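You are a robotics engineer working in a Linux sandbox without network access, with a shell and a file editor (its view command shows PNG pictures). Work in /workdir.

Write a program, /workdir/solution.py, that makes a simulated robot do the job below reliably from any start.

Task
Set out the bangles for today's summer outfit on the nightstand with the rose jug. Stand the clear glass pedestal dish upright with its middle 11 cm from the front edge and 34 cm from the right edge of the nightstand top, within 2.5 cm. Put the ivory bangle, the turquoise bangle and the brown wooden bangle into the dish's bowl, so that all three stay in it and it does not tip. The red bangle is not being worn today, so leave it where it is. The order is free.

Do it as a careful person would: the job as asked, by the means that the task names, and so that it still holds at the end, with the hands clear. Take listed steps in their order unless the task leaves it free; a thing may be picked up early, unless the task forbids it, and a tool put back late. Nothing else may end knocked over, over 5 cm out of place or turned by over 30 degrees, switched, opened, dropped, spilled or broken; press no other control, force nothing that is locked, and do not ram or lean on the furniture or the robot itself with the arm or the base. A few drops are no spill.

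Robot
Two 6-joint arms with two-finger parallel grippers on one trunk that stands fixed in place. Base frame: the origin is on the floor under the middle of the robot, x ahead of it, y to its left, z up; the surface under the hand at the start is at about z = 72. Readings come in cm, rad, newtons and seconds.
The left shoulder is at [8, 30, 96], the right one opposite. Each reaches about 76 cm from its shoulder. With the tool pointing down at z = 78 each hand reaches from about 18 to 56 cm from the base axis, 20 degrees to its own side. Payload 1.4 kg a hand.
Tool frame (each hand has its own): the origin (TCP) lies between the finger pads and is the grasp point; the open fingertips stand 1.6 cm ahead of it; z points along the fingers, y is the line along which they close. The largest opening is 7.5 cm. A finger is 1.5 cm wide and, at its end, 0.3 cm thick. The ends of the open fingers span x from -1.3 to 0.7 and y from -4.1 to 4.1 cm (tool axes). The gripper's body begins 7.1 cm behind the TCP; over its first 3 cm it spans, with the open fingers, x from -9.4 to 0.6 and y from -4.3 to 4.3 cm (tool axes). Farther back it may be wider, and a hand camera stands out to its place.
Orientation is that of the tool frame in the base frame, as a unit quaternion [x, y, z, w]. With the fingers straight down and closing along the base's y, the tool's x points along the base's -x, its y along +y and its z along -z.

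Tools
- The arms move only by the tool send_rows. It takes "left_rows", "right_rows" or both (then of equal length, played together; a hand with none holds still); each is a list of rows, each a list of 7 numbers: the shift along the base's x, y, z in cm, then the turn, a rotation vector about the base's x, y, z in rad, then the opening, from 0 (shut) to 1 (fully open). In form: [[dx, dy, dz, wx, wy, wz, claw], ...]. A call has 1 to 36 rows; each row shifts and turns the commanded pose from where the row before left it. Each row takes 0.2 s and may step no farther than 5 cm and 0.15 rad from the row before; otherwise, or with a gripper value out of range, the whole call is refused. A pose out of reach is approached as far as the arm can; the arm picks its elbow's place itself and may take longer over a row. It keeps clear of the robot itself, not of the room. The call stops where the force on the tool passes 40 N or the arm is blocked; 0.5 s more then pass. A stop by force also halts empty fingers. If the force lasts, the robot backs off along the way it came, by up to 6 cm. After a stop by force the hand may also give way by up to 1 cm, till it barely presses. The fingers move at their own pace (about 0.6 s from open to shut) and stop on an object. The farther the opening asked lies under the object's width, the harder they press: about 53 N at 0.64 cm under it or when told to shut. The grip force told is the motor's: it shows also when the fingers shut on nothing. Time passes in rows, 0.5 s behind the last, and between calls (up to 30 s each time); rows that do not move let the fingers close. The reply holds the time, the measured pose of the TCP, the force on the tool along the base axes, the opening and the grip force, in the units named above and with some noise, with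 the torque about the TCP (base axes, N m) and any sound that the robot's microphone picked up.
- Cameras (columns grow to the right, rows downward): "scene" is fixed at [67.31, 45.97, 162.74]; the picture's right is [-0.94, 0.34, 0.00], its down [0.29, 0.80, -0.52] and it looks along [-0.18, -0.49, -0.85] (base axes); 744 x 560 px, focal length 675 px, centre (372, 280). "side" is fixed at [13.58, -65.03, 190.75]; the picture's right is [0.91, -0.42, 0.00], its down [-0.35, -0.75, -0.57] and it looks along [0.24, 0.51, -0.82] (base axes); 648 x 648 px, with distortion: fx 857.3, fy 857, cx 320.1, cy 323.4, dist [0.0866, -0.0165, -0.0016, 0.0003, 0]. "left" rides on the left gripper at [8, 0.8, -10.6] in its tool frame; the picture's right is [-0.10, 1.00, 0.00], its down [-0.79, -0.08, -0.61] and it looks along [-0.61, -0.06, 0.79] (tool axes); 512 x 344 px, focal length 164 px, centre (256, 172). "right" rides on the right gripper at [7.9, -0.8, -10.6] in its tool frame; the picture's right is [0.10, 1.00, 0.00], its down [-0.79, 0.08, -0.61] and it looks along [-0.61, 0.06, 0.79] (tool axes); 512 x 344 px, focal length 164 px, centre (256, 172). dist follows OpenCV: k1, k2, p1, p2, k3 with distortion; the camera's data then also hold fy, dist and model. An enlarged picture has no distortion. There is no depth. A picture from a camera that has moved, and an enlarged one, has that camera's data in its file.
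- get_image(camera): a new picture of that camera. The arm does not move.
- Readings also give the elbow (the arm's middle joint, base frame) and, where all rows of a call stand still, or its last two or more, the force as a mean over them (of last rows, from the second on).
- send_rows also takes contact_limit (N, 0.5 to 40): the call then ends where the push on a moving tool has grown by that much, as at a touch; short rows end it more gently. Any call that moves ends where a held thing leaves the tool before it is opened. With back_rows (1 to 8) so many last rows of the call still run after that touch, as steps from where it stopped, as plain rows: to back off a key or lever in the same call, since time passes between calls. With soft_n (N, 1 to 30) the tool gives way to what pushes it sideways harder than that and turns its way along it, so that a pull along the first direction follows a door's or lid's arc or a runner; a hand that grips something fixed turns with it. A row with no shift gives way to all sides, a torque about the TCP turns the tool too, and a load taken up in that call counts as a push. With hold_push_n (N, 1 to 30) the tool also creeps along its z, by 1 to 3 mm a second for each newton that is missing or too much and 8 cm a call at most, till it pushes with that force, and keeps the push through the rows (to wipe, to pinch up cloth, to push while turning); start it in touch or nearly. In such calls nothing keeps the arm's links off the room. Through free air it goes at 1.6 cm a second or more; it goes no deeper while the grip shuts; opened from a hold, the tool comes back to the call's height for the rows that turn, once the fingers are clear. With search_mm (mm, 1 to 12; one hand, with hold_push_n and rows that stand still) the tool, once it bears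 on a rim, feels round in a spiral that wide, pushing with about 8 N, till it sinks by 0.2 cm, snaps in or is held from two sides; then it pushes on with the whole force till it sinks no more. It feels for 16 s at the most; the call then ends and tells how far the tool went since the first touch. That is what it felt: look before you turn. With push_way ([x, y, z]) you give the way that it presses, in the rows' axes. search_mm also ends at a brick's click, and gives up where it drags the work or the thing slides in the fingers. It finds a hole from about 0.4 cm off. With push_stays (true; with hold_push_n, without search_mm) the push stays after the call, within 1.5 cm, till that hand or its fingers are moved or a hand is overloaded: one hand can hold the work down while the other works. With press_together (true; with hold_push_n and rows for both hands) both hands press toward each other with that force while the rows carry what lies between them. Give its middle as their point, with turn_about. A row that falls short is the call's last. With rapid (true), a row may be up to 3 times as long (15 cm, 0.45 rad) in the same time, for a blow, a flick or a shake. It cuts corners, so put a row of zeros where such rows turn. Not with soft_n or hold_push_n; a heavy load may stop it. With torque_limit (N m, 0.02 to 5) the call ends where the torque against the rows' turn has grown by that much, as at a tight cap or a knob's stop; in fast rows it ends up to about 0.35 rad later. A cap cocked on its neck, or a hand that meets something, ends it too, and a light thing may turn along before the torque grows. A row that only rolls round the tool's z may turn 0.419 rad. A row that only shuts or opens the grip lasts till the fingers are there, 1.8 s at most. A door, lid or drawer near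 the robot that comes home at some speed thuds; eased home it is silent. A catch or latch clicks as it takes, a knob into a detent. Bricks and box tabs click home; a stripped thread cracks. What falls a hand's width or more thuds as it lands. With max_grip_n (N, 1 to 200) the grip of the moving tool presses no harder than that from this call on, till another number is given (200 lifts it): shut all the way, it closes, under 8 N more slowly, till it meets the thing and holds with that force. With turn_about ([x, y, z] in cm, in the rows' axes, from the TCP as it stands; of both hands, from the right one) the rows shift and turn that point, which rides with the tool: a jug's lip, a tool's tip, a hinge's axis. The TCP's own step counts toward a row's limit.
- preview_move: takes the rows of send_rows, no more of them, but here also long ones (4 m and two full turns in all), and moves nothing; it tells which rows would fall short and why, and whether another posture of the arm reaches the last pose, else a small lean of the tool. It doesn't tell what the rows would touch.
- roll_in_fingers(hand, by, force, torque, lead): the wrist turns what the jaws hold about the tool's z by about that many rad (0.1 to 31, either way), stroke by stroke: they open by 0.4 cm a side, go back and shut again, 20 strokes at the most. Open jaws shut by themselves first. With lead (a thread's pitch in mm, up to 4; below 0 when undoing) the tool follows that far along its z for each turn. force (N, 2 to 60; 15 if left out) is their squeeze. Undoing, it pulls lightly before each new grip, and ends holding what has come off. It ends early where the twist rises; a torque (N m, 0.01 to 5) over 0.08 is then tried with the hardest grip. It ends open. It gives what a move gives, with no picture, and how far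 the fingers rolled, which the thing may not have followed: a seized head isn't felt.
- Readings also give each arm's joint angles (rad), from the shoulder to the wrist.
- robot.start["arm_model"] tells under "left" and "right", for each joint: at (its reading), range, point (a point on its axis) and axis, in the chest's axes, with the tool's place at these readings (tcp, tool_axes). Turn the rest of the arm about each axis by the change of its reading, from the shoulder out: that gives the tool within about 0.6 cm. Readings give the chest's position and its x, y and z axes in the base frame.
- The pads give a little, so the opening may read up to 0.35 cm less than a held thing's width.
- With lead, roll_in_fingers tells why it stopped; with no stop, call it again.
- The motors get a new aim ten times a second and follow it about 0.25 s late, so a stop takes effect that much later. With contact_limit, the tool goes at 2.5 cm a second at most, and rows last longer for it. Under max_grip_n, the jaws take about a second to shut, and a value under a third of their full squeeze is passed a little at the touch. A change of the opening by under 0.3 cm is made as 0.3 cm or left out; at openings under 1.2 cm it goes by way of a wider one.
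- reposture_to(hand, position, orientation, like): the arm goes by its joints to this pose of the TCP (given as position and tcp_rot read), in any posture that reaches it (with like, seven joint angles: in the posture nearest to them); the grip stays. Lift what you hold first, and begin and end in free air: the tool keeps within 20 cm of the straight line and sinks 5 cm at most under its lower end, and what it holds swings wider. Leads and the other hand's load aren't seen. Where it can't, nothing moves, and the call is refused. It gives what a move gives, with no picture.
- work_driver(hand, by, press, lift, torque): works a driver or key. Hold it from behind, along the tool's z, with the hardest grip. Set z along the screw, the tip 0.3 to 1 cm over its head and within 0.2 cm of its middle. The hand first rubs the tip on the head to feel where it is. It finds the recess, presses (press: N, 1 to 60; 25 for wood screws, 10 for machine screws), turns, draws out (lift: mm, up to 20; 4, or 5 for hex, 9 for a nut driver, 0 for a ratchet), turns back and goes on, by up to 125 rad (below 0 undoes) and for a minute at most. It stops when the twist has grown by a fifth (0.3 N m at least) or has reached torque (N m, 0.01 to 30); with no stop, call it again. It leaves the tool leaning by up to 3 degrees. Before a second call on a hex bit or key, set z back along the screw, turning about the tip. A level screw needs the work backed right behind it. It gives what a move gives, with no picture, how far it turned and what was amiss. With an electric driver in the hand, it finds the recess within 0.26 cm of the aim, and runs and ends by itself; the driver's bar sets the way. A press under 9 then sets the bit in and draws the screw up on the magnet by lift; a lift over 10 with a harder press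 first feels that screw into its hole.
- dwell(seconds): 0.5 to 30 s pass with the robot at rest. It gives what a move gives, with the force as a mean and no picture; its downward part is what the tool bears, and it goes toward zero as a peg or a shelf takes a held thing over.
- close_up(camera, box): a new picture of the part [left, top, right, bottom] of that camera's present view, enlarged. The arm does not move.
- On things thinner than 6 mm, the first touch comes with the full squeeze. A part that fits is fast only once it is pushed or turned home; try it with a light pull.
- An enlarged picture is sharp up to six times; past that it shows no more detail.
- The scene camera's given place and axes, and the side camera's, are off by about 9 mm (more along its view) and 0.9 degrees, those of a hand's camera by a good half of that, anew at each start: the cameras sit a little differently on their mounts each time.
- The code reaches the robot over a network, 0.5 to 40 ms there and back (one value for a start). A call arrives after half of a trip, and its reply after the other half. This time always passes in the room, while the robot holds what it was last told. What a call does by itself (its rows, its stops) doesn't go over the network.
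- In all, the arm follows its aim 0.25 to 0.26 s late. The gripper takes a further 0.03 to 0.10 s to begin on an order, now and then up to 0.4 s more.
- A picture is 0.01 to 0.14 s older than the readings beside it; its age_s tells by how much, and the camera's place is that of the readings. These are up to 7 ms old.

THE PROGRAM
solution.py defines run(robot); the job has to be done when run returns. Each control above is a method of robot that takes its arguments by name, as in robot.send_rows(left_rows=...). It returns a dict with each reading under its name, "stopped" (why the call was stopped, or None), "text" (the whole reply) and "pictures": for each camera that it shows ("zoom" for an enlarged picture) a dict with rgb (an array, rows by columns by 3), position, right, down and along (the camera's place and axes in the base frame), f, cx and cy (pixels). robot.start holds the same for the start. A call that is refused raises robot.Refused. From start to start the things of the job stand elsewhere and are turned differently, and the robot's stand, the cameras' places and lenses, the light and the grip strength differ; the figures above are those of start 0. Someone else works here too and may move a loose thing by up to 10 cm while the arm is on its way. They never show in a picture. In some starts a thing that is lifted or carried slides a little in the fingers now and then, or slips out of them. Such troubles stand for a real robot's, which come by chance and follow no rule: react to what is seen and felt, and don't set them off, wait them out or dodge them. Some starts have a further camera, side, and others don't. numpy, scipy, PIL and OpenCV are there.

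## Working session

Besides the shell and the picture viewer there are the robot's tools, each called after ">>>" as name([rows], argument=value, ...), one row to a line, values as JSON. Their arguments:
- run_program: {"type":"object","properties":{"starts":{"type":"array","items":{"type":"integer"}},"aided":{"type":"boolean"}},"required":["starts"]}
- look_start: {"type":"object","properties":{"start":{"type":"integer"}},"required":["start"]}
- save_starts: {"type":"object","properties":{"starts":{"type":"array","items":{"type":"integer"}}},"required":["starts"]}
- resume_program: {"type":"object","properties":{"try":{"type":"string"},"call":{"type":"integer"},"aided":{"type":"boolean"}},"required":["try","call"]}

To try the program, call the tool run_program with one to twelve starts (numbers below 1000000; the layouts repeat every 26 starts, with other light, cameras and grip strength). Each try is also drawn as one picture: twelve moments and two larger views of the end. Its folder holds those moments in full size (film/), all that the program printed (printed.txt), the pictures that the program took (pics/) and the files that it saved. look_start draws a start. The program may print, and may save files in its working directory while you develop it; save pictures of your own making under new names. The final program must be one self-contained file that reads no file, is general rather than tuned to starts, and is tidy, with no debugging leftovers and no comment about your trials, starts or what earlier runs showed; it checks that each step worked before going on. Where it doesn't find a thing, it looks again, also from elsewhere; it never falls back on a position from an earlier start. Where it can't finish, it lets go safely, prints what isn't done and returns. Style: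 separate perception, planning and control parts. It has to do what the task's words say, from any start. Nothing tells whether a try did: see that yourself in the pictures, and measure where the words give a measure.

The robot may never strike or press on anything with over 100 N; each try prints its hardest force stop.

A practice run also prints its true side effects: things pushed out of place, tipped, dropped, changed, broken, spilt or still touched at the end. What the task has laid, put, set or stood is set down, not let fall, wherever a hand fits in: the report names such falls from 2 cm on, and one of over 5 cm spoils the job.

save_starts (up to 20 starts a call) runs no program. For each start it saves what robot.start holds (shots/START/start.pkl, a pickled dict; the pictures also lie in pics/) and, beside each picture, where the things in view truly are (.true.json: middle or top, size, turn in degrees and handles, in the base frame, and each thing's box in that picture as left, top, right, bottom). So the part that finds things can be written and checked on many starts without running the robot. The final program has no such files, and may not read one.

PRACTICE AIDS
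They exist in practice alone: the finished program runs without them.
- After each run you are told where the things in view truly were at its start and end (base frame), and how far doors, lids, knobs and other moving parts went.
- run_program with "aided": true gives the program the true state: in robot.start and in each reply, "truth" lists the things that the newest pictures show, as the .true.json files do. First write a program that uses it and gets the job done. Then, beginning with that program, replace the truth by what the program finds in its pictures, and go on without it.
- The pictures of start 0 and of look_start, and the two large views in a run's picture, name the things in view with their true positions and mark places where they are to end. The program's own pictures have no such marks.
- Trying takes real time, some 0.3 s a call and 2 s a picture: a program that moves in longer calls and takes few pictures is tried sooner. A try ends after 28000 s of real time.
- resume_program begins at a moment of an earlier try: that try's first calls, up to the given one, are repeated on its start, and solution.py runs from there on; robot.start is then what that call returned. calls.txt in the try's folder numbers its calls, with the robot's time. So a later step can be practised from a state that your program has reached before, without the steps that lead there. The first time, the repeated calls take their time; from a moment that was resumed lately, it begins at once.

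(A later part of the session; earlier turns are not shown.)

>>> run_program(starts=[19,6,23,11,12,13,16,18], aided=true)

```text
start 19: the program ran to its end; ended at 278 s after 280 calls; force stops 0; side effects: none; picture: runs/016_start19/film.png
truly, at the start (base frame, cm): glass pedestal dish middle [68.0, -6.5, 78.4], turned -90.0 degrees; right nightstand top top [45.0, -0.5, 72.0], turned -90.0 degrees; ivory bangle middle [41.1, -15.3, 72.5], turned 112.0 degrees; glass compote top [68.0, -6.5, 80.9], turned -90.0 degrees; turquoise bangle middle [42.1, 7.4, 72.5], turned -93.0 degrees; wooden bangle middle [44.7, 17.3, 72.5], turned -93.0 degrees; red bangle middle [42.0, -28.0, 72.6], turned -90.0 degrees; dried petal ball middle [64.5, -25.5, 84.8], turned -90.0 degrees; right bedside lamp middle [62.8, 20.9, 89.4], turned -90.0 degrees; lace doily middle [60.5, -25.5, 72.0], its own corners [[55.0, -15.2, 72.1], [50.2, -31.0, 72.1], [70.8, -31.0, 72.1], [70.9, -20.0, 72.1]], 100% lying open; rose jug middle [65.1, -27.1, 79.0], turned -70.0 degrees; white octagonal photo frame middle [61.6, 3.4, 81.5], turned -93.0 degrees; right lamp switch middle [69.2, 16.4, 77.1], turned to 12.0 degrees (shut -12.0, open 12.0); right felt-lined drawer middle [53.3, -0.5, 64.1], slid to 0.0 (shut 0.0, open 27.0)
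truly, at the end (base frame, cm): glass pedestal dish middle [47.3, -3.0, 78.4], turned -74.0 degrees; right nightstand top top [45.0, -0.5, 72.0], turned -90.0 degrees; ivory bangle middle [47.1, -2.8, 83.1], turned 120.0 degrees; glass compote top [47.3, -3.0, 80.9], turned -74.0 degrees; turquoise bangle middle [47.3, -3.0, 84.0], turned -112.0 degrees; wooden bangle middle [47.4, -3.0, 85.0], turned -115.0 degrees; red bangle middle [42.0, -28.0, 72.6], turned -90.0 degrees; dried petal ball middle [64.5, -25.5, 84.8], turned -90.0 degrees; right bedside lamp middle [62.8, 20.9, 89.4], turned -90.0 degrees; white octagonal photo frame middle [61.6, 3.4, 81.5], turned -93.0 degrees; rose jug middle [65.1, -27.1, 79.0], turned -70.0 degrees; lace doily middle [60.5, -25.5, 72.0], its own corners [[55.0, -15.2, 72.1], [50.2, -31.0, 72.1], [70.8, -31.0, 72.1], [70.9, -20.0, 72.1]], 100% lying open; right lamp switch middle [69.2, 16.4, 77.1], turned to 12.0 degrees (shut -12.0, open 12.0)
truly, parts that move: right lamp switch turns from -12 (shut) to 12 (open) degrees: 12 at the start, 12 to 12 on the way, 12 at the end; right felt-lined drawer slides from 0 (shut) to 270 (open) mm: 0 at the start, 0 to 0 on the way, 0 at the end; right pull-out tray slides from 0 (shut) to 260 (open) mm: 0 at the start, 0 to 0 on the way, 0 at the end; upper right bedside drawer slides from 0 (shut) to 300 (open) mm: 0 at the start, 0 to 0 on the way, 0 at the end
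Done.

start 6: the program ran to its end; ended at 269 s after 272 calls; force stops 0; side effects: none; picture: runs/016_start6/film.png
truly, at the start (base frame, cm): glass pedestal dish middle [68.0, -11.5, 78.4], turned -90.0 degrees; right nightstand top top [45.0, -5.5, 72.0], turned -90.0 degrees; ivory bangle middle [43.0, -22.0, 72.5], turned -90.0 degrees; turquoise bangle middle [42.5, 6.1, 72.5], turned -6.0 degrees; wooden bangle middle [43.2, 16.8, 72.5], turned -174.0 degrees; red bangle middle [42.0, -33.0, 72.6], turned -90.0 degrees; dried petal ball middle [64.5, -30.5, 84.8], turned -90.0 degrees; lace doily middle [60.5, -30.5, 72.0], its own corners [[55.0, -20.2, 72.1], [50.2, -36.0, 72.1], [70.8, -36.0, 72.1], [70.9, -25.0, 72.1]], 100% lying open; rose jug middle [65.1, -32.1, 79.0], turned -70.0 degrees; right bedside lamp middle [62.8, 15.9, 89.4], turned -90.0 degrees; white octagonal photo frame middle [61.6, -1.6, 81.5], turned -93.0 degrees; right felt-lined drawer middle [53.3, -5.5, 64.1], slid to 0.0 (shut 0.0, open 27.0); right pull-out tray middle [57.8, -5.5, 58.3], slid to 0.0 (shut 0.0, open 26.0)
truly, at the end (base frame, cm): glass pedestal dish middle [47.6, -7.9, 78.4], turned -75.0 degrees; right nightstand top top [45.0, -5.5, 72.0], turned -90.0 degrees; ivory bangle middle [47.7, -7.9, 83.1], turned -119.0 degrees; glass compote top [47.6, -7.9, 80.9], turned -75.0 degrees; turquoise bangle middle [47.5, -8.1, 84.1], turned -23.0 degrees; wooden bangle middle [47.5, -7.7, 85.1], turned 165.0 degrees; red bangle middle [42.0, -33.0, 72.6], turned -90.0 degrees; dried petal ball middle [64.5, -30.5, 84.8], turned -90.0 degrees; right bedside lamp middle [62.8, 15.9, 89.4], turned -90.0 degrees; rose jug middle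 [65.1, -32.1, 79.0], turned -70.0 degrees; white octagonal photo frame middle [61.6, -1.6, 81.5], turned -93.0 degrees; lace doily middle [60.5, -30.5, 72.0], its own corners [[55.0, -20.2, 72.1], [50.2, -36.0, 72.1], [70.8, -36.0, 72.1], [70.9, -25.0, 72.1]], 100% lying open; right felt-lined drawer middle [53.3, -5.5, 64.1], slid to 0.0 (shut 0.0, open 27.0)
truly, parts that move: right felt-lined drawer slides from 0 (shut) to 270 (open) mm: 0 at the start, 0 to 0 on the way, 0 at the end; right pull-out tray slides from 0 (shut) to 260 (open) mm: 0 at the start, 0 to 0 on the way, 0 at the end; upper right bedside drawer slides from 0 (shut) to 300 (open) mm: 0 at the start, 0 to 0 on the way, 0 at the end
Done.

start 23: the program ran to its end; ended at 267 s after 265 calls; force stops 0; side effects: none; picture: runs/016_start23/film.png
truly, at the start (base frame, cm): glass pedestal dish middle [68.0, -6.5, 78.4], turned -90.0 degrees; right nightstand top top [45.0, -0.5, 72.0], turned -90.0 degrees; ivory bangle middle [40.4, -15.0, 72.5], turned -7.0 degrees; glass compote top [68.0, -6.5, 80.9], turned -90.0 degrees; turquoise bangle middle [42.6, 8.9, 72.5], turned 75.0 degrees; wooden bangle middle [45.8, 25.1, 72.5], turned 117.0 degrees; red bangle middle [42.0, -28.0, 72.6], turned -90.0 degrees; dried petal ball middle [64.5, -25.5, 84.8], turned -90.0 degrees; right bedside lamp middle [62.8, 20.9, 89.4], turned -90.0 degrees; lace doily middle [60.5, -25.5, 72.0], its own corners [[55.0, -15.2, 72.1], [50.2, -31.0, 72.1], [70.8, -31.0, 72.1], [70.9, -20.0, 72.1]], 100% lying open; rose jug middle [65.1, -27.1, 79.0], turned -70.0 degrees; white octagonal photo frame middle [61.6, 3.4, 81.5], turned -93.0 degrees; right lamp switch middle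 [69.2, 16.4, 77.1], turned to 12.0 degrees (shut -12.0, open 12.0)
truly, at the end (base frame, cm): glass pedestal dish middle [47.4, -3.0, 78.4], turned -67.0 degrees; right nightstand top top [45.0, -0.5, 72.0], turned -90.0 degrees; ivory bangle middle [47.2, -2.7, 83.1], turned 6.0 degrees; glass compote top [47.4, -3.0, 80.9], turned -67.0 degrees; turquoise bangle middle [47.5, -3.2, 84.0], turned 65.0 degrees; wooden bangle middle [47.3, -3.0, 85.0], turned 85.0 degrees; red bangle middle [42.0, -28.0, 72.6], turned -90.0 degrees; dried petal ball middle [64.5, -25.5, 84.8], turned -90.0 degrees; right bedside lamp middle [62.8, 20.9, 89.4], turned -90.0 degrees; white octagonal photo frame middle [61.6, 3.4, 81.5], turned -93.0 degrees; rose jug middle [65.1, -27.1, 79.0], turned -70.0 degrees; lace doily middle [60.5, -25.5, 72.0], its own corners [[55.0, -15.2, 72.1], [50.2, -31.0, 72.1], [70.8, -31.0, 72.1], [70.9, -20.0, 72.1]], 100% lying open; right lamp switch middle [69.2, 16.4, 77.1], turned to 12.0 degrees (shut -12.0, open 12.0)
truly, parts that move: right lamp switch turns from -12 (shut) to 12 (open) degrees: 12 at the start, 12 to 12 on the way, 12 at the end; right felt-lined drawer slides from 0 (shut) to 270 (open) mm: 0 at the start, 0 to 0 on the way, 0 at the end; right pull-out tray slides from 0 (shut) to 260 (open) mm: 0 at the start, 0 to 0 on the way, 0 at the end; upper right bedside drawer slides from 0 (shut) to 300 (open) mm: 0 at the start, 0 to 0 on the way, 0 at the end
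Done.

start 11: the program ran to its end; ended at 266 s after 265 calls; force stops 0; side effects: none; picture: runs/016_start11/film.png
truly, at the start (base frame, cm): glass pedestal dish middle [68.0, -6.5, 78.4], turned -90.0 degrees; right nightstand top top [45.0, -0.5, 72.0], turned -90.0 degrees; ivory bangle middle [39.2, -17.6, 72.5], turned 93.0 degrees; glass compote top [68.0, -6.5, 80.9], turned -90.0 degrees; turquoise bangle middle [41.9, 8.0, 72.5], turned -179.0 degrees; wooden bangle middle [40.0, 20.1, 72.5], turned -177.0 degrees; red bangle middle [42.0, -28.0, 72.6], turned -90.0 degrees; dried petal ball middle [64.5, -25.5, 84.8], turned -90.0 degrees; right bedside lamp middle [62.8, 20.9, 89.4], turned -90.0 degrees; lace doily middle [60.5, -25.5, 72.0], its own corners [[55.0, -15.2, 72.1], [50.2, -31.0, 72.1], [70.8, -31.0, 72.1], [70.9, -20.0, 72.1]], 100% lying open; rose jug middle [65.1, -27.1, 79.0], turned -70.0 degrees; white octagonal photo frame middle [61.6, 3.4, 81.5], turned -93.0 degrees; right felt-lined drawer middle [53.3, -0.5, 64.1], slid to 0.0 (shut 0.0, open 27.0)
truly, at the end (base frame, cm): glass pedestal dish middle [47.4, -2.9, 78.4], turned -73.0 degrees; right nightstand top top [45.0, -0.5, 72.0], turned -90.0 degrees; ivory bangle middle [47.3, -3.2, 83.1], turned 82.0 degrees; glass compote top [47.4, -2.9, 80.9], turned -73.0 degrees; turquoise bangle middle [47.4, -2.9, 84.1], turned 165.0 degrees; wooden bangle middle [47.1, -2.6, 85.0], turned 163.0 degrees; red bangle middle [42.0, -28.0, 72.6], turned -90.0 degrees; dried petal ball middle [64.5, -25.5, 84.8], turned -90.0 degrees; right bedside lamp middle [62.8, 20.9, 89.4], turned -90.0 degrees; rose jug middle [65.1, -27.1, 79.0],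 turned -70.0 degrees; white octagonal photo frame middle [61.6, 3.4, 81.5], turned -93.0 degrees; lace doily middle [60.5, -25.5, 72.0], its own corners [[55.0, -15.2, 72.1], [50.2, -31.0, 72.1], [70.8, -31.0, 72.1], [70.9, -20.0, 72.1]], 100% lying open
truly, parts that move: right felt-lined drawer slides from 0 (shut) to 270 (open) mm: 0 at the start, 0 to 0 on the way, 0 at the end; right pull-out tray slides from 0 (shut) to 260 (open) mm: 0 at the start, 0 to 0 on the way, 0 at the end; upper right bedside drawer slides from 0 (shut) to 300 (open) mm: 0 at the start, 0 to 0 on the way, 0 at the end
Done.

start 12: the program ran to its end; ended at 265 s after 259 calls; force stops 0; side effects: none; picture: runs/016_start12/film.png
truly, at the start (base frame, cm): glass pedestal dish middle [68.0, -1.5, 78.4], turned -90.0 degrees; right nightstand top top [45.0, 4.5, 72.0], turned -90.0 degrees; ivory bangle middle [39.0, -10.4, 72.5], turned 166.0 degrees; glass compote top [68.0, -1.5, 80.9], turned -90.0 degrees; turquoise bangle middle [46.0, 14.0, 72.5], turned 149.0 degrees; wooden bangle middle [46.2, 26.7, 72.5], turned -42.0 degrees; red bangle middle [42.0, -23.0, 72.6], turned -90.0 degrees; dried petal ball middle [64.5, -20.5, 84.8], turned -90.0 degrees; lace doily middle [60.5, -20.5, 72.0], its own corners [[55.0, -10.2, 72.1], [50.2, -26.0, 72.1], [70.8, -26.0, 72.1], [70.9, -15.0, 72.1]], 100% lying open; rose jug middle [65.1, -22.1, 79.0], turned -70.0 degrees; right bedside lamp middle [62.8, 25.9, 89.4], turned -90.0 degrees; white octagonal photo frame middle [61.6, 8.4, 81.5], turned -93.0 degrees; right lamp switch middle [69.2, 21.4, 77.1], turned to 12.0 degrees (shut -12.0, open 12.0); right felt-lined drawer middle [53.3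, 4.5, 64.1], slid to 0.0 (shut 0.0, open 27.0)
truly, at the end (base frame, cm): glass pedestal dish middle [47.2, 2.2, 78.4], turned -61.0 degrees; right nightstand top top [45.0, 4.5, 72.0], turned -90.0 degrees; ivory bangle middle [47.0, 2.4, 83.1], turned 166.0 degrees; glass compote top [47.2, 2.2, 80.9], turned -61.0 degrees; turquoise bangle middle [47.4, 2.1, 84.0], turned 115.0 degrees; wooden bangle middle [47.4, 1.6, 84.9], turned -72.0 degrees; red bangle middle [42.0, -23.0, 72.6], turned -90.0 degrees; dried petal ball middle [64.5, -20.5, 84.8], turned -90.0 degrees; right bedside lamp middle [62.8, 25.9, 89.4], turned -90.0 degrees; white octagonal photo frame middle [61.6, 8.4, 81.5], turned -93.0 degrees; rose jug middle [65.1, -22.1, 79.0], turned -70.0 degrees; lace doily middle [60.5, -20.5, 72.0], its own corners [[55.0, -10.2, 72.1], [50.2, -26.0, 72.1], [70.8, -26.0, 72.1], [70.9, -15.0, 72.1]], 100% lying open; right lamp switch middle [69.2, 21.4, 77.1], turned to 12.0 degrees (shut -12.0, open 12.0); right felt-lined drawer middle [53.3, 4.5, 64.1], slid to 0.0 (shut 0.0, open 27.0)
truly, parts that move: right lamp switch turns from -12 (shut) to 12 (open) degrees: 12 at the start, 12 to 12 on the way, 12 at the end; right felt-lined drawer slides from 0 (shut) to 270 (open) mm: 0 at the start, 0 to 0 on the way, 0 at the end; right pull-out tray slides from 0 (shut) to 260 (open) mm: 0 at the start, 0 to 0 on the way, 0 at the end; upper right bedside drawer slides from 0 (shut) to 300 (open) mm: 0 at the start, 0 to 0 on the way, 0 at the end
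Done.

start 13: the program ran to its end; ended at 280 s after 283 calls; force stops 0; side effects: none; picture: runs/016_start13/film.png
truly, at the start (base frame, cm): glass pedestal dish middle [68.0, -1.5, 78.4], turned -90.0 degrees; right nightstand top top [45.0, 4.5, 72.0], turned -90.0 degrees; ivory bangle middle [40.8, -9.8, 72.5], turned -88.0 degrees; glass compote top [68.0, -1.5, 80.9], turned -90.0 degrees; turquoise bangle middle [41.8, 14.1, 72.5], turned -102.0 degrees; wooden bangle middle [39.9, 25.8, 72.5], turned -149.0 degrees; red bangle middle [42.0, -23.0, 72.6], turned -90.0 degrees; dried petal ball middle [64.5, -20.5, 84.8], turned -90.0 degrees; lace doily middle [60.5, -20.5, 72.0], its own corners [[55.0, -10.2, 72.1], [50.2, -26.0, 72.1], [70.8, -26.0, 72.1], [70.9, -15.0, 72.1]], 100% lying open; rose jug middle [65.1, -22.1, 79.0], turned -70.0 degrees; right bedside lamp middle [62.8, 25.9, 89.4], turned -90.0 degrees; white octagonal photo frame middle [61.6, 8.4, 81.5], turned -93.0 degrees; right lamp switch middle [69.2, 21.4, 77.1], turned to 12.0 degrees (shut -12.0, open 12.0); right felt-lined drawer middle [53.3, 4.5, 64.1], slid to 0.0 (shut 0.0, open 27.0)
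truly, at the end (base frame, cm): glass pedestal dish middle [47.4, 2.0, 78.4], turned -65.0 degrees; right nightstand top top [45.0, 4.5, 72.0], turned -90.0 degrees; ivory bangle middle [47.1, 2.1, 83.1], turned -80.0 degrees; glass compote top [47.4, 2.0, 80.9], turned -65.0 degrees; turquoise bangle middle [47.6, 2.1, 84.0], turned -113.0 degrees; wooden bangle middle [47.4, 2.2, 85.1], turned -162.0 degrees; red bangle middle [42.0, -23.0, 72.6], turned -90.0 degrees; dried petal ball middle [64.5, -20.5, 84.8], turned -90.0 degrees; right bedside lamp middle [62.8, 25.9, 89.4], turned -90.0 degrees; white octagonal photo frame middle [61.6, 8.4, 81.5], turned -93.0 degrees; rose jug middle [65.1, -22.1, 79.0], turned -70.0 degrees; lace doily middle [60.5, -20.5, 72.0], its own corners [[55.0, -10.2, 72.1], [50.2, -26.0, 72.1], [70.8, -26.0, 72.1], [70.9, -15.0, 72.1]], 100% lying open; right lamp switch middle [69.2, 21.4, 77.1], turned to 12.0 degrees (shut -12.0, open 12.0); right felt-lined drawer middle [53.3, 4.5, 64.1], slid to 0.0 (shut 0.0, open 27.0)
truly, parts that move: right lamp switch turns from -12 (shut) to 12 (open) degrees: 12 at the start, 12 to 12 on the way, 12 at the end; right felt-lined drawer slides from 0 (shut) to 270 (open) mm: 0 at the start, 0 to 0 on the way, 0 at the end; right pull-out tray slides from 0 (shut) to 260 (open) mm: 0 at the start, 0 to 0 on the way, 0 at the end; upper right bedside drawer slides from 0 (shut) to 300 (open) mm: 0 at the start, 0 to 0 on the way, 0 at the end
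Done.

start 16: the program ran to its end; ended at 288 s after 293 calls; force stops 0; side effects: none; picture: runs/016_start16/film.png
truly, at the start (base frame, cm): glass pedestal dish middle [63.0, -1.5, 78.4], turned -90.0 degrees; right nightstand top top [40.0, 4.5, 72.0], turned -90.0 degrees; ivory bangle middle [35.8, -12.3, 72.5], turned 87.0 degrees; glass compote top [63.0, -1.5, 80.9], turned -90.0 degrees; turquoise bangle middle [36.5, 12.2, 72.5], turned -177.0 degrees; wooden bangle middle [37.3, 24.0, 72.5], turned -58.0 degrees; red bangle middle [37.0, -23.0, 72.6], turned -90.0 degrees; dried petal ball middle [59.5, -20.5, 84.8], turned -90.0 degrees; rose jug middle [60.1, -22.1, 79.0], turned -70.0 degrees; lace doily middle [55.5, -20.5, 72.0], its own corners [[50.0, -10.2, 72.1], [45.2, -26.0, 72.1], [65.8, -26.0, 72.1], [65.9, -15.0, 72.1]], 100% lying open; right bedside lamp middle [57.8, 25.9, 89.4], turned -90.0 degrees; white octagonal photo frame middle [56.6, 8.4, 81.5], turned -93.0 degrees; right lamp switch middle [64.2, 21.4, 77.1], turned to 12.0 degrees (shut -12.0, open 12.0); right felt-lined drawer middle [48.3, 4.5, 64.1], slid to 0.0 (shut 0.0, open 27.0)
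truly, at the end (base frame, cm): glass pedestal dish middle [42.5, 2.0, 78.4], turned -64.0 degrees; right nightstand top top [40.0, 4.5, 72.0], turned -90.0 degrees; ivory bangle middle [42.6, 1.9, 83.1], turned 94.0 degrees; glass compote top [42.5, 2.0, 80.9], turned -64.0 degrees; turquoise bangle middle [42.3, 1.9, 84.1], turned -180.0 degrees; wooden bangle middle [41.9, 2.0, 85.0], turned -82.0 degrees; red bangle middle [37.0, -23.0, 72.6], turned -90.0 degrees; dried petal ball middle [59.5, -20.5, 84.8], turned -90.0 degrees; right bedside lamp middle [57.8, 25.9, 89.4], turned -90.0 degrees; white octagonal photo frame middle [56.6, 8.4, 81.5], turned -93.0 degrees; rose jug middle [60.1, -22.1, 79.0], turned -70.0 degrees; lace doily middle [55.5, -20.5, 72.0], its own corners [[50.0, -10.2, 72.1], [45.2, -26.0, 72.1], [65.8, -26.0, 72.1], [65.9, -15.0, 72.1]], 100% lying open; right lamp switch middle [64.2, 21.4, 77.1], turned to 12.0 degrees (shut -12.0, open 12.0); right felt-lined drawer middle [48.3, 4.5, 64.1], slid to 0.0 (shut 0.0, open 27.0)
truly, parts that move: right lamp switch turns from -12 (shut) to 12 (open) degrees: 12 at the start, 12 to 12 on the way, 12 at the end; right felt-lined drawer slides from 0 (shut) to 270 (open) mm: 0 at the start, 0 to 0 on the way, 0 at the end; upper right bedside drawer slides from 0 (shut) to 300 (open) mm: 0 at the start, 0 to 0 on the way, 0 at the end; right pull-out tray slides from 0 (shut) to 260 (open) mm: 0 at the start, 0 to 0 on the way, 0 at the end
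Done.

start 18: the program ran to its end; ended at 264 s after 263 calls; force stops 0; side effects: none; picture: runs/016_start18/film.png
truly, at the start (base frame, cm): glass pedestal dish middle [68.0, -1.5, 78.4], turned -90.0 degrees; right nightstand top top [45.0, 4.5, 72.0], turned -90.0 degrees; ivory bangle middle [43.6, -12.4, 72.5], turned 81.0 degrees; glass compote top [68.0, -1.5, 80.9], turned -90.0 degrees; turquoise bangle middle [40.4, 12.5, 72.5], turned 96.0 degrees; wooden bangle middle [45.5, 38.1, 72.5], turned -178.0 degrees; red bangle middle [42.0, -23.0, 72.6], turned -90.0 degrees; dried petal ball middle [64.5, -20.5, 84.8], turned -90.0 degrees; lace doily middle [60.5, -20.5, 72.0], its own corners [[55.0, -10.2, 72.1], [50.2, -26.0, 72.1], [70.8, -26.0, 72.1], [70.9, -15.0, 72.1]], 100% lying open; rose jug middle [65.1, -22.1, 79.0], turned -70.0 degrees; right bedside lamp middle [62.8, 25.9, 89.4], turned -90.0 degrees; white octagonal photo frame middle [61.6, 8.4, 81.5], turned -93.0 degrees; right lamp switch middle [69.2, 21.4, 77.1], turned to 12.0 degrees (shut -12.0, open 12.0); right felt-lined drawer middle [53.3, 4.5, 64.1], slid to 0.0 (shut 0.0, open 27.0)
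truly, at the end (base frame, cm): glass pedestal dish middle [47.5, 1.8, 78.4], turned -67.0 degrees; right nightstand top top [45.0, 4.5, 72.0], turned -90.0 degrees; ivory bangle middle [47.6, 1.7, 83.1], turned 73.0 degrees; glass compote top [47.5, 1.8, 80.9], turned -67.0 degrees; turquoise bangle middle [47.0, 1.9, 84.1], turned 88.0 degrees; wooden bangle middle [47.4, 1.9, 85.1], turned 135.0 degrees; red bangle middle [42.0, -23.0, 72.6], turned -90.0 degrees; dried petal ball middle [64.5, -20.5, 84.8], turned -90.0 degrees; right bedside lamp middle [62.8, 25.9, 89.4], turned -90.0 degrees; white octagonal photo frame middle [61.6, 8.4, 81.5], turned -93.0 degrees; rose jug middle [65.1, -22.1, 79.0], turned -70.0 degrees; lace doily middle [60.5, -20.5, 72.0], its own corners [[55.0, -10.2, 72.1], [50.2, -26.0, 72.1], [70.8, -26.0, 72.1], [70.9, -15.0, 72.1]], 100% lying open; right lamp switch middle [69.2, 21.4, 77.1], turned to 12.0 degrees (shut -12.0, open 12.0); right felt-lined drawer middle [53.3, 4.5, 64.1], slid to 0.0 (shut 0.0, open 27.0)
truly, parts that move: right lamp switch turns from -12 (shut) to 12 (open) degrees: 12 at the start, 12 to 12 on the way, 12 at the end; right felt-lined drawer slides from 0 (shut) to 270 (open) mm: 0 at the start, 0 to 0 on the way, 0 at the end; right pull-out tray slides from 0 (shut) to 260 (open) mm: 0 at the start, 0 to 0 on the way, 0 at the end; upper right bedside drawer slides from 0 (shut) to 300 (open) mm: 0 at the start, 0 to 0 on the way, 0 at the end
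Done.
```

View /workdir/runs/016_start18/film.png

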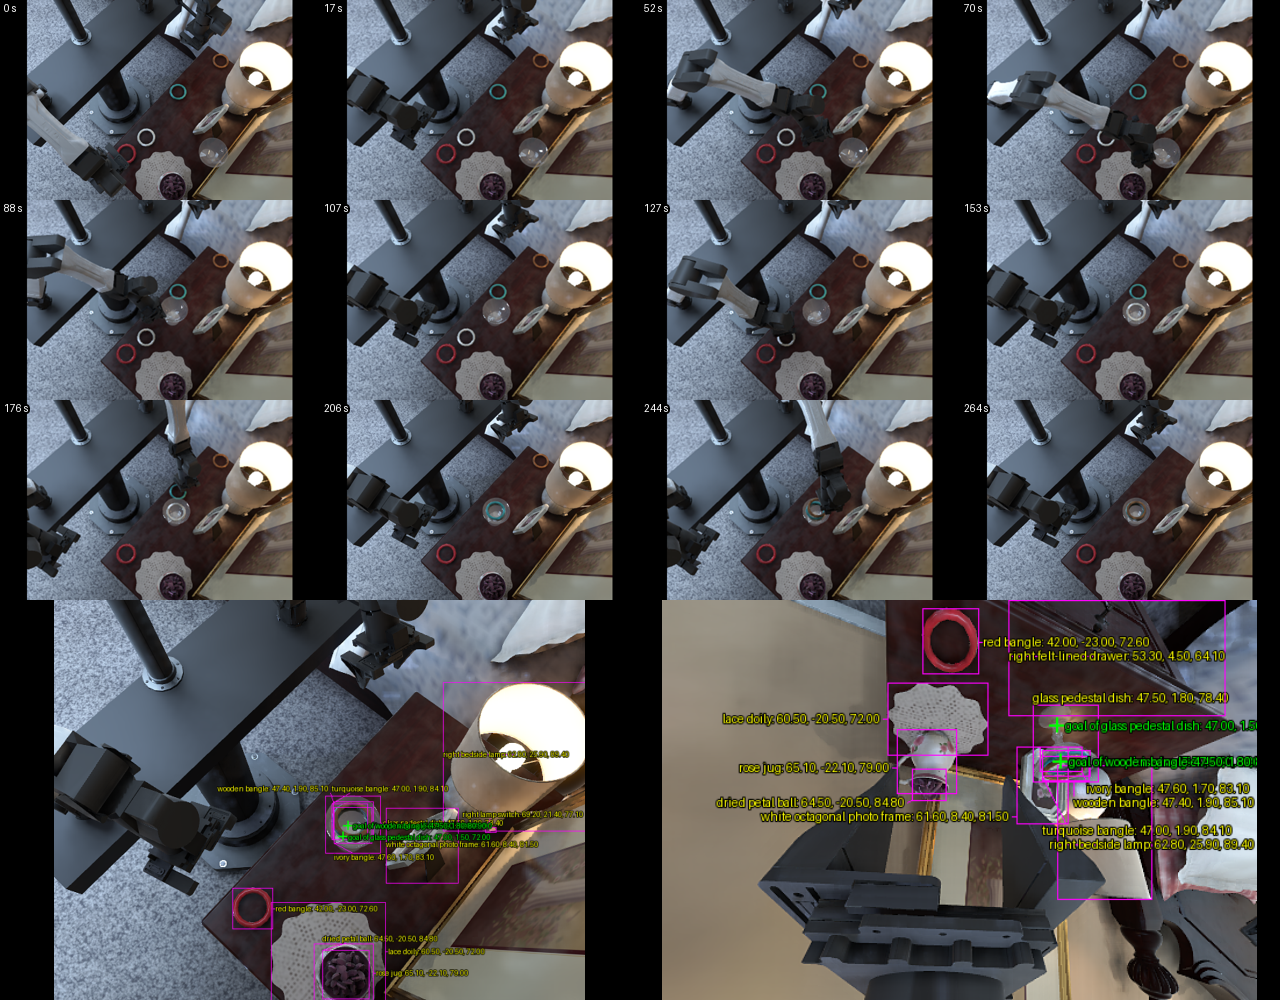

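>>> run_program(starts=[7,20,22,24,25,40,41,42], aided=true)

```text
start 7: the program ran to its end; ended at 270 s after 264 calls; force stops 0; side effects: none; picture: runs/017_start7/film.png
truly, at the start (base frame, cm): glass pedestal dish middle [68.0, -11.5, 78.4], turned -90.0 degrees; right nightstand top top [45.0, -5.5, 72.0], turned -90.0 degrees; ivory bangle middle [40.5, -20.7, 72.5], turned 131.0 degrees; glass compote top [68.0, -11.5, 80.9], turned -90.0 degrees; turquoise bangle middle [40.8, 4.1, 72.5], turned -176.0 degrees; wooden bangle middle [43.1, 20.0, 72.5], turned 57.0 degrees; red bangle middle [42.0, -33.0, 72.6], turned -90.0 degrees; dried petal ball middle [64.5, -30.5, 84.8], turned -90.0 degrees; lace doily middle [60.5, -30.5, 72.0], its own corners [[55.0, -20.2, 72.1], [50.2, -36.0, 72.1], [70.8, -36.0, 72.1], [70.9, -25.0, 72.1]], 100% lying open; rose jug middle [65.1, -32.1, 79.0], turned -70.0 degrees; right bedside lamp middle [62.8, 15.9, 89.4], turned -90.0 degrees; white octagonal photo frame middle [61.6, -1.6, 81.5], turned -93.0 degrees; right lamp switch middle [69.2, 11.4, 77.1], turned to 12.0 degrees (shut -12.0, open 12.0); right felt-lined drawer middle [53.3, -5.5, 64.1], slid to 0.0 (shut 0.0, open 27.0); right pull-out tray middle [57.8, -5.5, 58.3], slid to 0.0 (shut 0.0, open 26.0)
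truly, at the end (base frame, cm): glass pedestal dish middle [47.6, -7.9, 78.4], turned -72.0 degrees; right nightstand top top [45.0, -5.5, 72.0], turned -90.0 degrees; ivory bangle middle [47.5, -7.9, 83.1], turned 121.0 degrees; glass compote top [47.6, -7.9, 80.9], turned -72.0 degrees; turquoise bangle middle [47.6, -8.0, 84.1], turned 164.0 degrees; wooden bangle middle [47.5, -7.9, 85.1], turned 32.0 degrees; red bangle middle [42.0, -33.0, 72.6], turned -90.0 degrees; dried petal ball middle [64.5, -30.5, 84.8], turned -90.0 degrees; right bedside lamp middle [62.8, 15.9, 89.4], turned -90.0 degrees; rose jug middle [65.1, -32.1, 79.0], turned -70.0 degrees; white octagonal photo frame middle [61.6, -1.6, 81.5], turned -93.0 degrees; lace doily middle [60.5, -30.5, 72.0], its own corners [[55.0, -20.2, 72.1], [50.2, -36.0, 72.1], [70.8, -36.0, 72.1], [70.9, -25.0, 72.1]], 100% lying open; right lamp switch middle [69.2, 11.4, 77.1], turned to 12.0 degrees (shut -12.0, open 12.0); right felt-lined drawer middle [53.3, -5.5, 64.1], slid to 0.0 (shut 0.0, open 27.0)
truly, parts that move: right lamp switch turns from -12 (shut) to 12 (open) degrees: 12 at the start, 12 to 12 on the way, 12 at the end; right felt-lined drawer slides from 0 (shut) to 270 (open) mm: 0 at the start, 0 to 0 on the way, 0 at the end; right pull-out tray slides from 0 (shut) to 260 (open) mm: 0 at the start, 0 to 0 on the way, 0 at the end; upper right bedside drawer slides from 0 (shut) to 300 (open) mm: 0 at the start, 0 to 0 on the way, 0 at the end
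Done.

start 20: the program ran to its end; ended at 315 s after 304 calls; force stops 0; side effects: none; picture: runs/017_start20/film.png
truly, at the start (base frame, cm): glass pedestal dish middle [73.0, -11.5, 78.4], turned -90.0 degrees; right nightstand top top [50.0, -5.5, 72.0], turned -90.0 degrees; ivory bangle middle [44.1, -21.5, 72.5], turned 84.0 degrees; glass compote top [73.0, -11.5, 80.9], turned -90.0 degrees; turquoise bangle middle [45.8, 7.7, 72.5], turned -103.0 degrees; wooden bangle middle [47.4, 24.2, 72.5], turned -2.0 degrees; red bangle middle [47.0, -33.0, 72.6], turned -90.0 degrees; dried petal ball middle [69.5, -30.5, 84.8], turned -90.0 degrees; lace doily middle [65.5, -30.5, 72.0], its own corners [[60.0, -20.2, 72.1], [55.2, -36.0, 72.1], [75.8, -36.0, 72.1], [75.9, -25.0, 72.1]], 100% lying open; rose jug middle [70.1, -32.1, 79.0], turned -70.0 degrees; right bedside lamp middle [67.8, 15.9, 89.4], turned -90.0 degrees; white octagonal photo frame middle [66.6, -1.6, 81.5], turned -93.0 degrees; right felt-lined drawer middle [58.3, -5.5, 64.1], slid to 0.0 (shut 0.0, open 27.0); right lamp switch middle [74.2, 11.4, 77.1], turned to 12.0 degrees (shut -12.0, open 12.0)
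truly, at the end (base frame, cm): glass pedestal dish middle [52.5, -8.2, 78.4], turned -75.0 degrees; right nightstand top top [50.0, -5.5, 72.0], turned -90.0 degrees; ivory bangle middle [52.6, -8.3, 83.1], turned 73.0 degrees; glass compote top [52.5, -8.2, 80.9], turned -75.0 degrees; turquoise bangle middle [52.6, -8.4, 84.1], turned -124.0 degrees; wooden bangle middle [52.0, -7.4, 85.0], turned -30.0 degrees; red bangle middle [47.0, -33.0, 72.6], turned -90.0 degrees; right bedside lamp middle [67.8, 15.9, 89.4], turned -90.0 degrees; dried petal ball middle [69.5, -30.5, 84.8], turned -90.0 degrees; white octagonal photo frame middle [66.5, -1.7, 81.5], turned -95.0 degrees; rose jug middle [70.1, -32.1, 79.0], turned -70.0 degrees; lace doily middle [65.5, -30.5, 72.0], its own corners [[60.0, -20.2, 72.1], [55.2, -36.0, 72.1], [75.8, -36.0, 72.1], [75.8, -25.0, 72.1]], 100% lying open
truly, parts that move: right felt-lined drawer slides from 0 (shut) to 270 (open) mm: 0 at the start, 0 to 0 on the way, 0 at the end; right lamp switch turns from -12 (shut) to 12 (open) degrees: 12 at the start, 12 to 12 on the way, 12 at the end; right pull-out tray slides from 0 (shut) to 260 (open) mm: 0 at the start, 0 to 0 on the way, 0 at the end; upper right bedside drawer slides from 0 (shut) to 300 (open) mm: 0 at the start, 0 to 0 on the way, 0 at the end
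Trouble: the dish is not where it was
Done.

start 22: the program ran to its end; ended at 262 s after 257 calls; force stops 0; side effects: none; picture: runs/017_start22/film.png
truly, at the start (base frame, cm): glass pedestal dish middle [68.0, -6.5, 78.4], turned -90.0 degrees; right nightstand top top [45.0, -0.5, 72.0], turned -90.0 degrees; ivory bangle middle [41.9, -18.1, 72.5], turned -1.0 degrees; glass compote top [68.0, -6.5, 80.9], turned -90.0 degrees; turquoise bangle middle [41.4, 9.1, 72.5], turned -86.0 degrees; wooden bangle middle [42.0, 22.4, 72.5], turned -94.0 degrees; red bangle middle [42.0, -28.0, 72.6], turned -90.0 degrees; dried petal ball middle [64.5, -25.5, 84.8], turned -90.0 degrees; right bedside lamp middle [62.8, 20.9, 89.4], turned -90.0 degrees; lace doily middle [60.5, -25.5, 72.0], its own corners [[55.0, -15.2, 72.1], [50.2, -31.0, 72.1], [70.8, -31.0, 72.1], [70.9, -20.0, 72.1]], 100% lying open; rose jug middle [65.1, -27.1, 79.0], turned -70.0 degrees; white octagonal photo frame middle [61.6, 3.4, 81.5], turned -93.0 degrees; right lamp switch middle [69.2, 16.4, 77.1], turned to 12.0 degrees (shut -12.0, open 12.0); right felt-lined drawer middle [53.3, -0.5, 64.1], slid to 0.0 (shut 0.0, open 27.0)
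truly, at the end (base frame, cm): glass pedestal dish middle [47.5, -3.0, 78.4], turned -64.0 degrees; right nightstand top top [45.0, -0.5, 72.0], turned -90.0 degrees; ivory bangle middle [47.5, -3.1, 83.1], turned -8.0 degrees; glass compote top [47.5, -3.0, 80.9], turned -64.0 degrees; turquoise bangle middle [47.1, -2.6, 84.0], turned -86.0 degrees; wooden bangle middle [47.4, -2.8, 85.0], turned -115.0 degrees; red bangle middle [42.0, -28.0, 72.6], turned -90.0 degrees; dried petal ball middle [64.5, -25.5, 84.8], turned -90.0 degrees; right bedside lamp middle [62.8, 20.9, 89.4], turned -90.0 degrees; white octagonal photo frame middle [61.6, 3.4, 81.5], turned -93.0 degrees; rose jug middle [65.1, -27.1, 79.0], turned -70.0 degrees; lace doily middle [60.5, -25.5, 72.0], its own corners [[55.0, -15.2, 72.1], [50.2, -31.0, 72.1], [70.8, -31.0, 72.1], [70.9, -20.0, 72.1]], 100% lying open; right lamp switch middle [69.2, 16.4, 77.1], turned to 12.0 degrees (shut -12.0, open 12.0)
truly, parts that move: right lamp switch turns from -12 (shut) to 12 (open) degrees: 12 at the start, 12 to 12 on the way, 12 at the end; right felt-lined drawer slides from 0 (shut) to 270 (open) mm: 0 at the start, 0 to 0 on the way, 0 at the end; right pull-out tray slides from 0 (shut) to 260 (open) mm: 0 at the start, 0 to 0 on the way, 0 at the end; upper right bedside drawer slides from 0 (shut) to 300 (open) mm: 0 at the start, 0 to 0 on the way, 0 at the end
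Done.

start 24: the program ran to its end; ended at 271 s after 270 calls; force stops 0; side effects: none; picture: runs/017_start24/film.png
truly, at the start (base frame, cm): glass pedestal dish middle [68.0, -6.5, 78.4], turned -90.0 degrees; right nightstand top top [45.0, -0.5, 72.0], turned -90.0 degrees; ivory bangle middle [39.6, -16.1, 72.5], turned 90.0 degrees; glass compote top [68.0, -6.5, 80.9], turned -90.0 degrees; turquoise bangle middle [45.2, 12.6, 72.5], turned -106.0 degrees; wooden bangle middle [42.3, 29.0, 72.5], turned 44.0 degrees; red bangle middle [42.0, -28.0, 72.6], turned -90.0 degrees; dried petal ball middle [64.5, -25.5, 84.8], turned -90.0 degrees; right bedside lamp middle [62.8, 20.9, 89.4], turned -90.0 degrees; lace doily middle [60.5, -25.5, 72.0], its own corners [[55.0, -15.2, 72.1], [50.2, -31.0, 72.1], [70.8, -31.0, 72.1], [70.9, -20.0, 72.1]], 100% lying open; rose jug middle [65.1, -27.1, 79.0], turned -70.0 degrees; white octagonal photo frame middle [61.6, 3.4, 81.5], turned -93.0 degrees; right lamp switch middle [69.2, 16.4, 77.1], turned to 12.0 degrees (shut -12.0, open 12.0); right felt-lined drawer middle [53.3, -0.5, 64.1], slid to 0.0 (shut 0.0, open 27.0)
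truly, at the end (base frame, cm): glass pedestal dish middle [47.3, -2.8, 78.4], turned -69.0 degrees; right nightstand top top [45.0, -0.5, 72.0], turned -90.0 degrees; ivory bangle middle [47.2, -3.0, 83.1], turned 79.0 degrees; glass compote top [47.3, -2.8, 80.9], turned -69.0 degrees; turquoise bangle middle [47.7, -2.8, 84.0], turned -141.0 degrees; wooden bangle middle [47.5, -2.5, 85.0], turned 7.0 degrees; red bangle middle [42.0, -28.0, 72.6], turned -90.0 degrees; dried petal ball middle [64.5, -25.5, 84.8], turned -90.0 degrees; right bedside lamp middle [62.8, 20.9, 89.4], turned -90.0 degrees; white octagonal photo frame middle [61.6, 3.4, 81.5], turned -93.0 degrees; rose jug middle [65.1, -27.1, 79.0], turned -70.0 degrees; lace doily middle [60.5, -25.5, 72.0], its own corners [[55.0, -15.2, 72.1], [50.2, -31.0, 72.1], [70.8, -31.0, 72.1], [70.9, -20.0, 72.1]], 100% lying open; right lamp switch middle [69.2, 16.4, 77.1], turned to 12.0 degrees (shut -12.0, open 12.0)
truly, parts that move: right lamp switch turns from -12 (shut) to 12 (open) degrees: 12 at the start, 12 to 12 on the way, 12 at the end; right felt-lined drawer slides from 0 (shut) to 270 (open) mm: 0 at the start, 0 to 0 on the way, 0 at the end; right pull-out tray slides from 0 (shut) to 260 (open) mm: 0 at the start, 0 to 0 on the way, 0 at the end; upper right bedside drawer slides from 0 (shut) to 300 (open) mm: 0 at the start, 0 to 0 on the way, 0 at the end
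Done.

start 25: the program ran to its end; ended at 287 s after 287 calls; force stops 0; side effects: none; picture: runs/017_start25/film.png
truly, at the start (base frame, cm): glass pedestal dish middle [68.0, -6.5, 78.4], turned -90.0 degrees; right nightstand top top [45.0, -0.5, 72.0], turned -90.0 degrees; ivory bangle middle [38.5, -15.9, 72.5], turned -89.0 degrees; glass compote top [68.0, -6.5, 80.9], turned -90.0 degrees; turquoise bangle middle [40.3, 8.9, 72.5], turned 179.0 degrees; wooden bangle middle [41.1, 23.4, 72.5], turned 105.0 degrees; red bangle middle [42.0, -28.0, 72.6], turned -90.0 degrees; dried petal ball middle [64.5, -25.5, 84.8], turned -90.0 degrees; right bedside lamp middle [62.8, 20.9, 89.4], turned -90.0 degrees; lace doily middle [60.5, -25.5, 72.0], its own corners [[55.0, -15.2, 72.1], [50.2, -31.0, 72.1], [70.8, -31.0, 72.1], [70.9, -20.0, 72.1]], 100% lying open; rose jug middle [65.1, -27.1, 79.0], turned -70.0 degrees; white octagonal photo frame middle [61.6, 3.4, 81.5], turned -93.0 degrees; right lamp switch middle [69.2, 16.4, 77.1], turned to 12.0 degrees (shut -12.0, open 12.0); right felt-lined drawer middle [53.3, -0.5, 64.1], slid to 0.0 (shut 0.0, open 27.0)
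truly, at the end (base frame, cm): glass pedestal dish middle [47.1, -3.1, 78.4], turned -70.0 degrees; right nightstand top top [45.0, -0.5, 72.0], turned -90.0 degrees; ivory bangle middle [47.1, -3.1, 83.1], turned -104.0 degrees; glass compote top [47.1, -3.1, 80.9], turned -70.0 degrees; turquoise bangle middle [47.4, -3.1, 84.1], turned 161.0 degrees; wooden bangle middle [47.1, -3.2, 85.1], turned 78.0 degrees; red bangle middle [42.0, -28.0, 72.6], turned -90.0 degrees; dried petal ball middle [64.5, -25.5, 84.8], turned -90.0 degrees; right bedside lamp middle [62.8, 20.9, 89.4], turned -90.0 degrees; white octagonal photo frame middle [61.6, 3.4, 81.5], turned -93.0 degrees; rose jug middle [65.1, -27.1, 79.0], turned -70.0 degrees; lace doily middle [60.5, -25.5, 72.0], its own corners [[55.0, -15.2, 72.1], [50.2, -31.0, 72.1], [70.8, -31.0, 72.1], [70.9, -20.0, 72.1]], 100% lying open; right lamp switch middle [69.2, 16.4, 77.1], turned to 12.0 degrees (shut -12.0, open 12.0)
truly, parts that move: right lamp switch turns from -12 (shut) to 12 (open) degrees: 12 at the start, 12 to 12 on the way, 12 at the end; right felt-lined drawer slides from 0 (shut) to 270 (open) mm: 0 at the start, 0 to 0 on the way, 0 at the end; right pull-out tray slides from 0 (shut) to 260 (open) mm: 0 at the start, 0 to 0 on the way, 0 at the end; upper right bedside drawer slides from 0 (shut) to 300 (open) mm: 0 at the start, 0 to 0 on the way, 0 at the end
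Done.

start 40: the program ran to its end; ended at 261 s after 261 calls; force stops 0; side effects: none; picture: runs/017_start40/film.png
truly, at the start (base frame, cm): glass pedestal dish middle [63.0, -6.5, 78.4], turned -90.0 degrees; right nightstand top top [40.0, -0.5, 72.0], turned -90.0 degrees; ivory bangle middle [35.9, -16.4, 72.5], turned -34.0 degrees; glass compote top [63.0, -6.5, 80.9], turned -90.0 degrees; turquoise bangle middle [35.2, 12.0, 72.5], turned 115.0 degrees; wooden bangle middle [38.7, 26.0, 72.5], turned 50.0 degrees; red bangle middle [37.0, -28.0, 72.6], turned -90.0 degrees; dried petal ball middle [59.5, -25.5, 84.8], turned -90.0 degrees; rose jug middle [60.1, -27.1, 79.0], turned -70.0 degrees; lace doily middle [55.5, -25.5, 72.0], its own corners [[50.0, -15.2, 72.1], [45.2, -31.0, 72.1], [65.8, -31.0, 72.1], [65.9, -20.0, 72.1]], 100% lying open; right bedside lamp middle [57.8, 20.9, 89.4], turned -90.0 degrees; white octagonal photo frame middle [56.6, 3.4, 81.5], turned -93.0 degrees; right felt-lined drawer middle [48.3, -0.5, 64.1], slid to 0.0 (shut 0.0, open 27.0); right pull-out tray middle [52.8, -0.5, 58.3], slid to 0.0 (shut 0.0, open 26.0)
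truly, at the end (base frame, cm): glass pedestal dish middle [42.4, -3.0, 78.4], turned -68.0 degrees; right nightstand top top [40.0, -0.5, 72.0], turned -90.0 degrees; ivory bangle middle [42.3, -3.0, 83.1], turned -44.0 degrees; glass compote top [42.4, -3.0, 80.9], turned -68.0 degrees; turquoise bangle middle [42.2, -2.8, 84.1], turned 104.0 degrees; wooden bangle middle [42.4, -2.7, 85.1], turned 17.0 degrees; red bangle middle [37.0, -28.0, 72.6], turned -90.0 degrees; dried petal ball middle [59.5, -25.5, 84.8], turned -90.0 degrees; right bedside lamp middle [57.8, 20.9, 89.4], turned -90.0 degrees; rose jug middle [60.1, -27.1, 79.0], turned -70.0 degrees; white octagonal photo frame middle [56.6, 3.4, 81.5], turned -93.0 degrees; lace doily middle [55.5, -25.5, 72.0], its own corners [[50.0, -15.2, 72.1], [45.2, -31.0, 72.1], [65.8, -31.0, 72.1], [65.9, -20.0, 72.1]], 100% lying open; right felt-lined drawer middle [48.3, -0.5, 64.1], slid to 0.0 (shut 0.0, open 27.0)
truly, parts that move: right felt-lined drawer slides from 0 (shut) to 270 (open) mm: 0 at the start, 0 to 0 on the way, 0 at the end; right pull-out tray slides from 0 (shut) to 260 (open) mm: 0 at the start, 0 to 0 on the way, 0 at the end; upper right bedside drawer slides from 0 (shut) to 300 (open) mm: 0 at the start, 0 to 0 on the way, 0 at the end
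Done.

start 41: the program ran to its end; ended at 265 s after 257 calls; force stops 0; side effects: none; picture: runs/017_start41/film.png
truly, at the start (base frame, cm): glass pedestal dish middle [63.0, -11.5, 78.4], turned -90.0 degrees; right nightstand top top [40.0, -5.5, 72.0], turned -90.0 degrees; ivory bangle middle [34.1, -23.1, 72.5], turned -92.0 degrees; glass compote top [63.0, -11.5, 80.9], turned -90.0 degrees; turquoise bangle middle [35.5, 9.4, 72.5], turned 90.0 degrees; wooden bangle middle [38.2, 23.2, 72.5], turned 56.0 degrees; red bangle middle [37.0, -33.0, 72.6], turned -90.0 degrees; dried petal ball middle [59.5, -30.5, 84.8], turned -90.0 degrees; rose jug middle [60.1, -32.1, 79.0], turned -70.0 degrees; lace doily middle [55.5, -30.5, 72.0], its own corners [[50.0, -20.2, 72.1], [45.2, -36.0, 72.1], [65.8, -36.0, 72.1], [65.9, -25.0, 72.1]], 100% lying open; right bedside lamp middle [57.8, 15.9, 89.4], turned -90.0 degrees; white octagonal photo frame middle [56.6, -1.6, 81.5], turned -93.0 degrees; right felt-lined drawer middle [48.3, -5.5, 64.1], slid to 0.0 (shut 0.0, open 27.0); right pull-out tray middle [52.8, -5.5, 58.3], slid to 0.0 (shut 0.0, open 26.0)
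truly, at the end (base frame, cm): glass pedestal dish middle [42.4, -8.1, 78.4], turned -70.0 degrees; right nightstand top top [40.0, -5.5, 72.0], turned -90.0 degrees; ivory bangle middle [42.5, -8.1, 83.1], turned -100.0 degrees; glass compote top [42.4, -8.1, 80.9], turned -70.0 degrees; turquoise bangle middle [42.2, -8.3, 84.1], turned 79.0 degrees; wooden bangle middle [42.2, -8.0, 85.1], turned 25.0 degrees; red bangle middle [37.0, -33.0, 72.6], turned -90.0 degrees; dried petal ball middle [59.5, -30.5, 84.8], turned -90.0 degrees; right bedside lamp middle [57.8, 15.9, 89.4], turned -90.0 degrees; rose jug middle [60.1, -32.1, 79.0], turned -70.0 degrees; white octagonal photo frame middle [56.6, -1.6, 81.5], turned -93.0 degrees; lace doily middle [55.5, -30.5, 72.0], its own corners [[50.0, -20.2, 72.1], [45.2, -36.0, 72.1], [65.8, -36.0, 72.1], [65.9, -25.0, 72.1]], 100% lying open; right felt-lined drawer middle [48.3, -5.5, 64.1], slid to 0.0 (shut 0.0, open 27.0)
truly, parts that move: right felt-lined drawer slides from 0 (shut) to 270 (open) mm: 0 at the start, 0 to 0 on the way, 0 at the end; right pull-out tray slides from 0 (shut) to 260 (open) mm: 0 at the start, 0 to 0 on the way, 0 at the end; upper right bedside drawer slides from 0 (shut) to 300 (open) mm: 0 at the start, 0 to 0 on the way, 0 at the end
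Done.

start 42: the program ran to its end; ended at 276 s after 280 calls; force stops 0; side effects: none; picture: runs/017_start42/film.png
truly, at the start (base frame, cm): glass pedestal dish middle [63.0, -1.5, 78.4], turned -90.0 degrees; right nightstand top top [40.0, 4.5, 72.0], turned -90.0 degrees; ivory bangle middle [35.8, -12.3, 72.5], turned 87.0 degrees; glass compote top [63.0, -1.5, 80.9], turned -90.0 degrees; turquoise bangle middle [36.5, 12.2, 72.5], turned -177.0 degrees; wooden bangle middle [37.3, 24.0, 72.5], turned -58.0 degrees; red bangle middle [37.0, -23.0, 72.6], turned -90.0 degrees; dried petal ball middle [59.5, -20.5, 84.8], turned -90.0 degrees; rose jug middle [60.1, -22.1, 79.0], turned -70.0 degrees; lace doily middle [55.5, -20.5, 72.0], its own corners [[50.0, -10.2, 72.1], [45.2, -26.0, 72.1], [65.8, -26.0, 72.1], [65.9, -15.0, 72.1]], 100% lying open; right bedside lamp middle [57.8, 25.9, 89.4], turned -90.0 degrees; white octagonal photo frame middle [56.6, 8.4, 81.5], turned -93.0 degrees; right lamp switch middle [64.2, 21.4, 77.1], turned to 12.0 degrees (shut -12.0, open 12.0); right felt-lined drawer middle [48.3, 4.5, 64.1], slid to 0.0 (shut 0.0, open 27.0)
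truly, at the end (base frame, cm): glass pedestal dish middle [42.6, 2.3, 78.4], turned -69.0 degrees; right nightstand top top [40.0, 4.5, 72.0], turned -90.0 degrees; ivory bangle middle [42.7, 2.3, 83.1], turned 99.0 degrees; glass compote top [42.6, 2.3, 80.9], turned -69.0 degrees; turquoise bangle middle [42.7, 2.2, 84.1], turned 172.0 degrees; wooden bangle middle [42.7, 2.3, 85.1], turned -86.0 degrees; red bangle middle [37.0, -23.0, 72.6], turned -90.0 degrees; dried petal ball middle [59.5, -20.5, 84.8], turned -90.0 degrees; right bedside lamp middle [57.8, 25.9, 89.4], turned -90.0 degrees; white octagonal photo frame middle [56.6, 8.4, 81.5], turned -93.0 degrees; rose jug middle [60.1, -22.1, 79.0], turned -70.0 degrees; lace doily middle [55.5, -20.5, 72.0], its own corners [[50.0, -10.2, 72.1], [45.2, -26.0, 72.1], [65.8, -26.0, 72.1], [65.9, -15.0, 72.1]], 100% lying open; right lamp switch middle [64.2, 21.4, 77.1], turned to 12.0 degrees (shut -12.0, open 12.0); right felt-lined drawer middle [48.3, 4.5, 64.1], slid to 0.0 (shut 0.0, open 27.0)
truly, parts that move: right lamp switch turns from -12 (shut) to 12 (open) degrees: 12 at the start, 12 to 12 on the way, 12 at the end; right felt-lined drawer slides from 0 (shut) to 270 (open) mm: 0 at the start, 0 to 0 on the way, 0 at the end; right pull-out tray slides from 0 (shut) to 260 (open) mm: 0 at the start, 0 to 0 on the way, 0 at the end; upper right bedside drawer slides from 0 (shut) to 300 (open) mm: 0 at the start, 0 to 0 on the way, 0 at the end
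Done.
```

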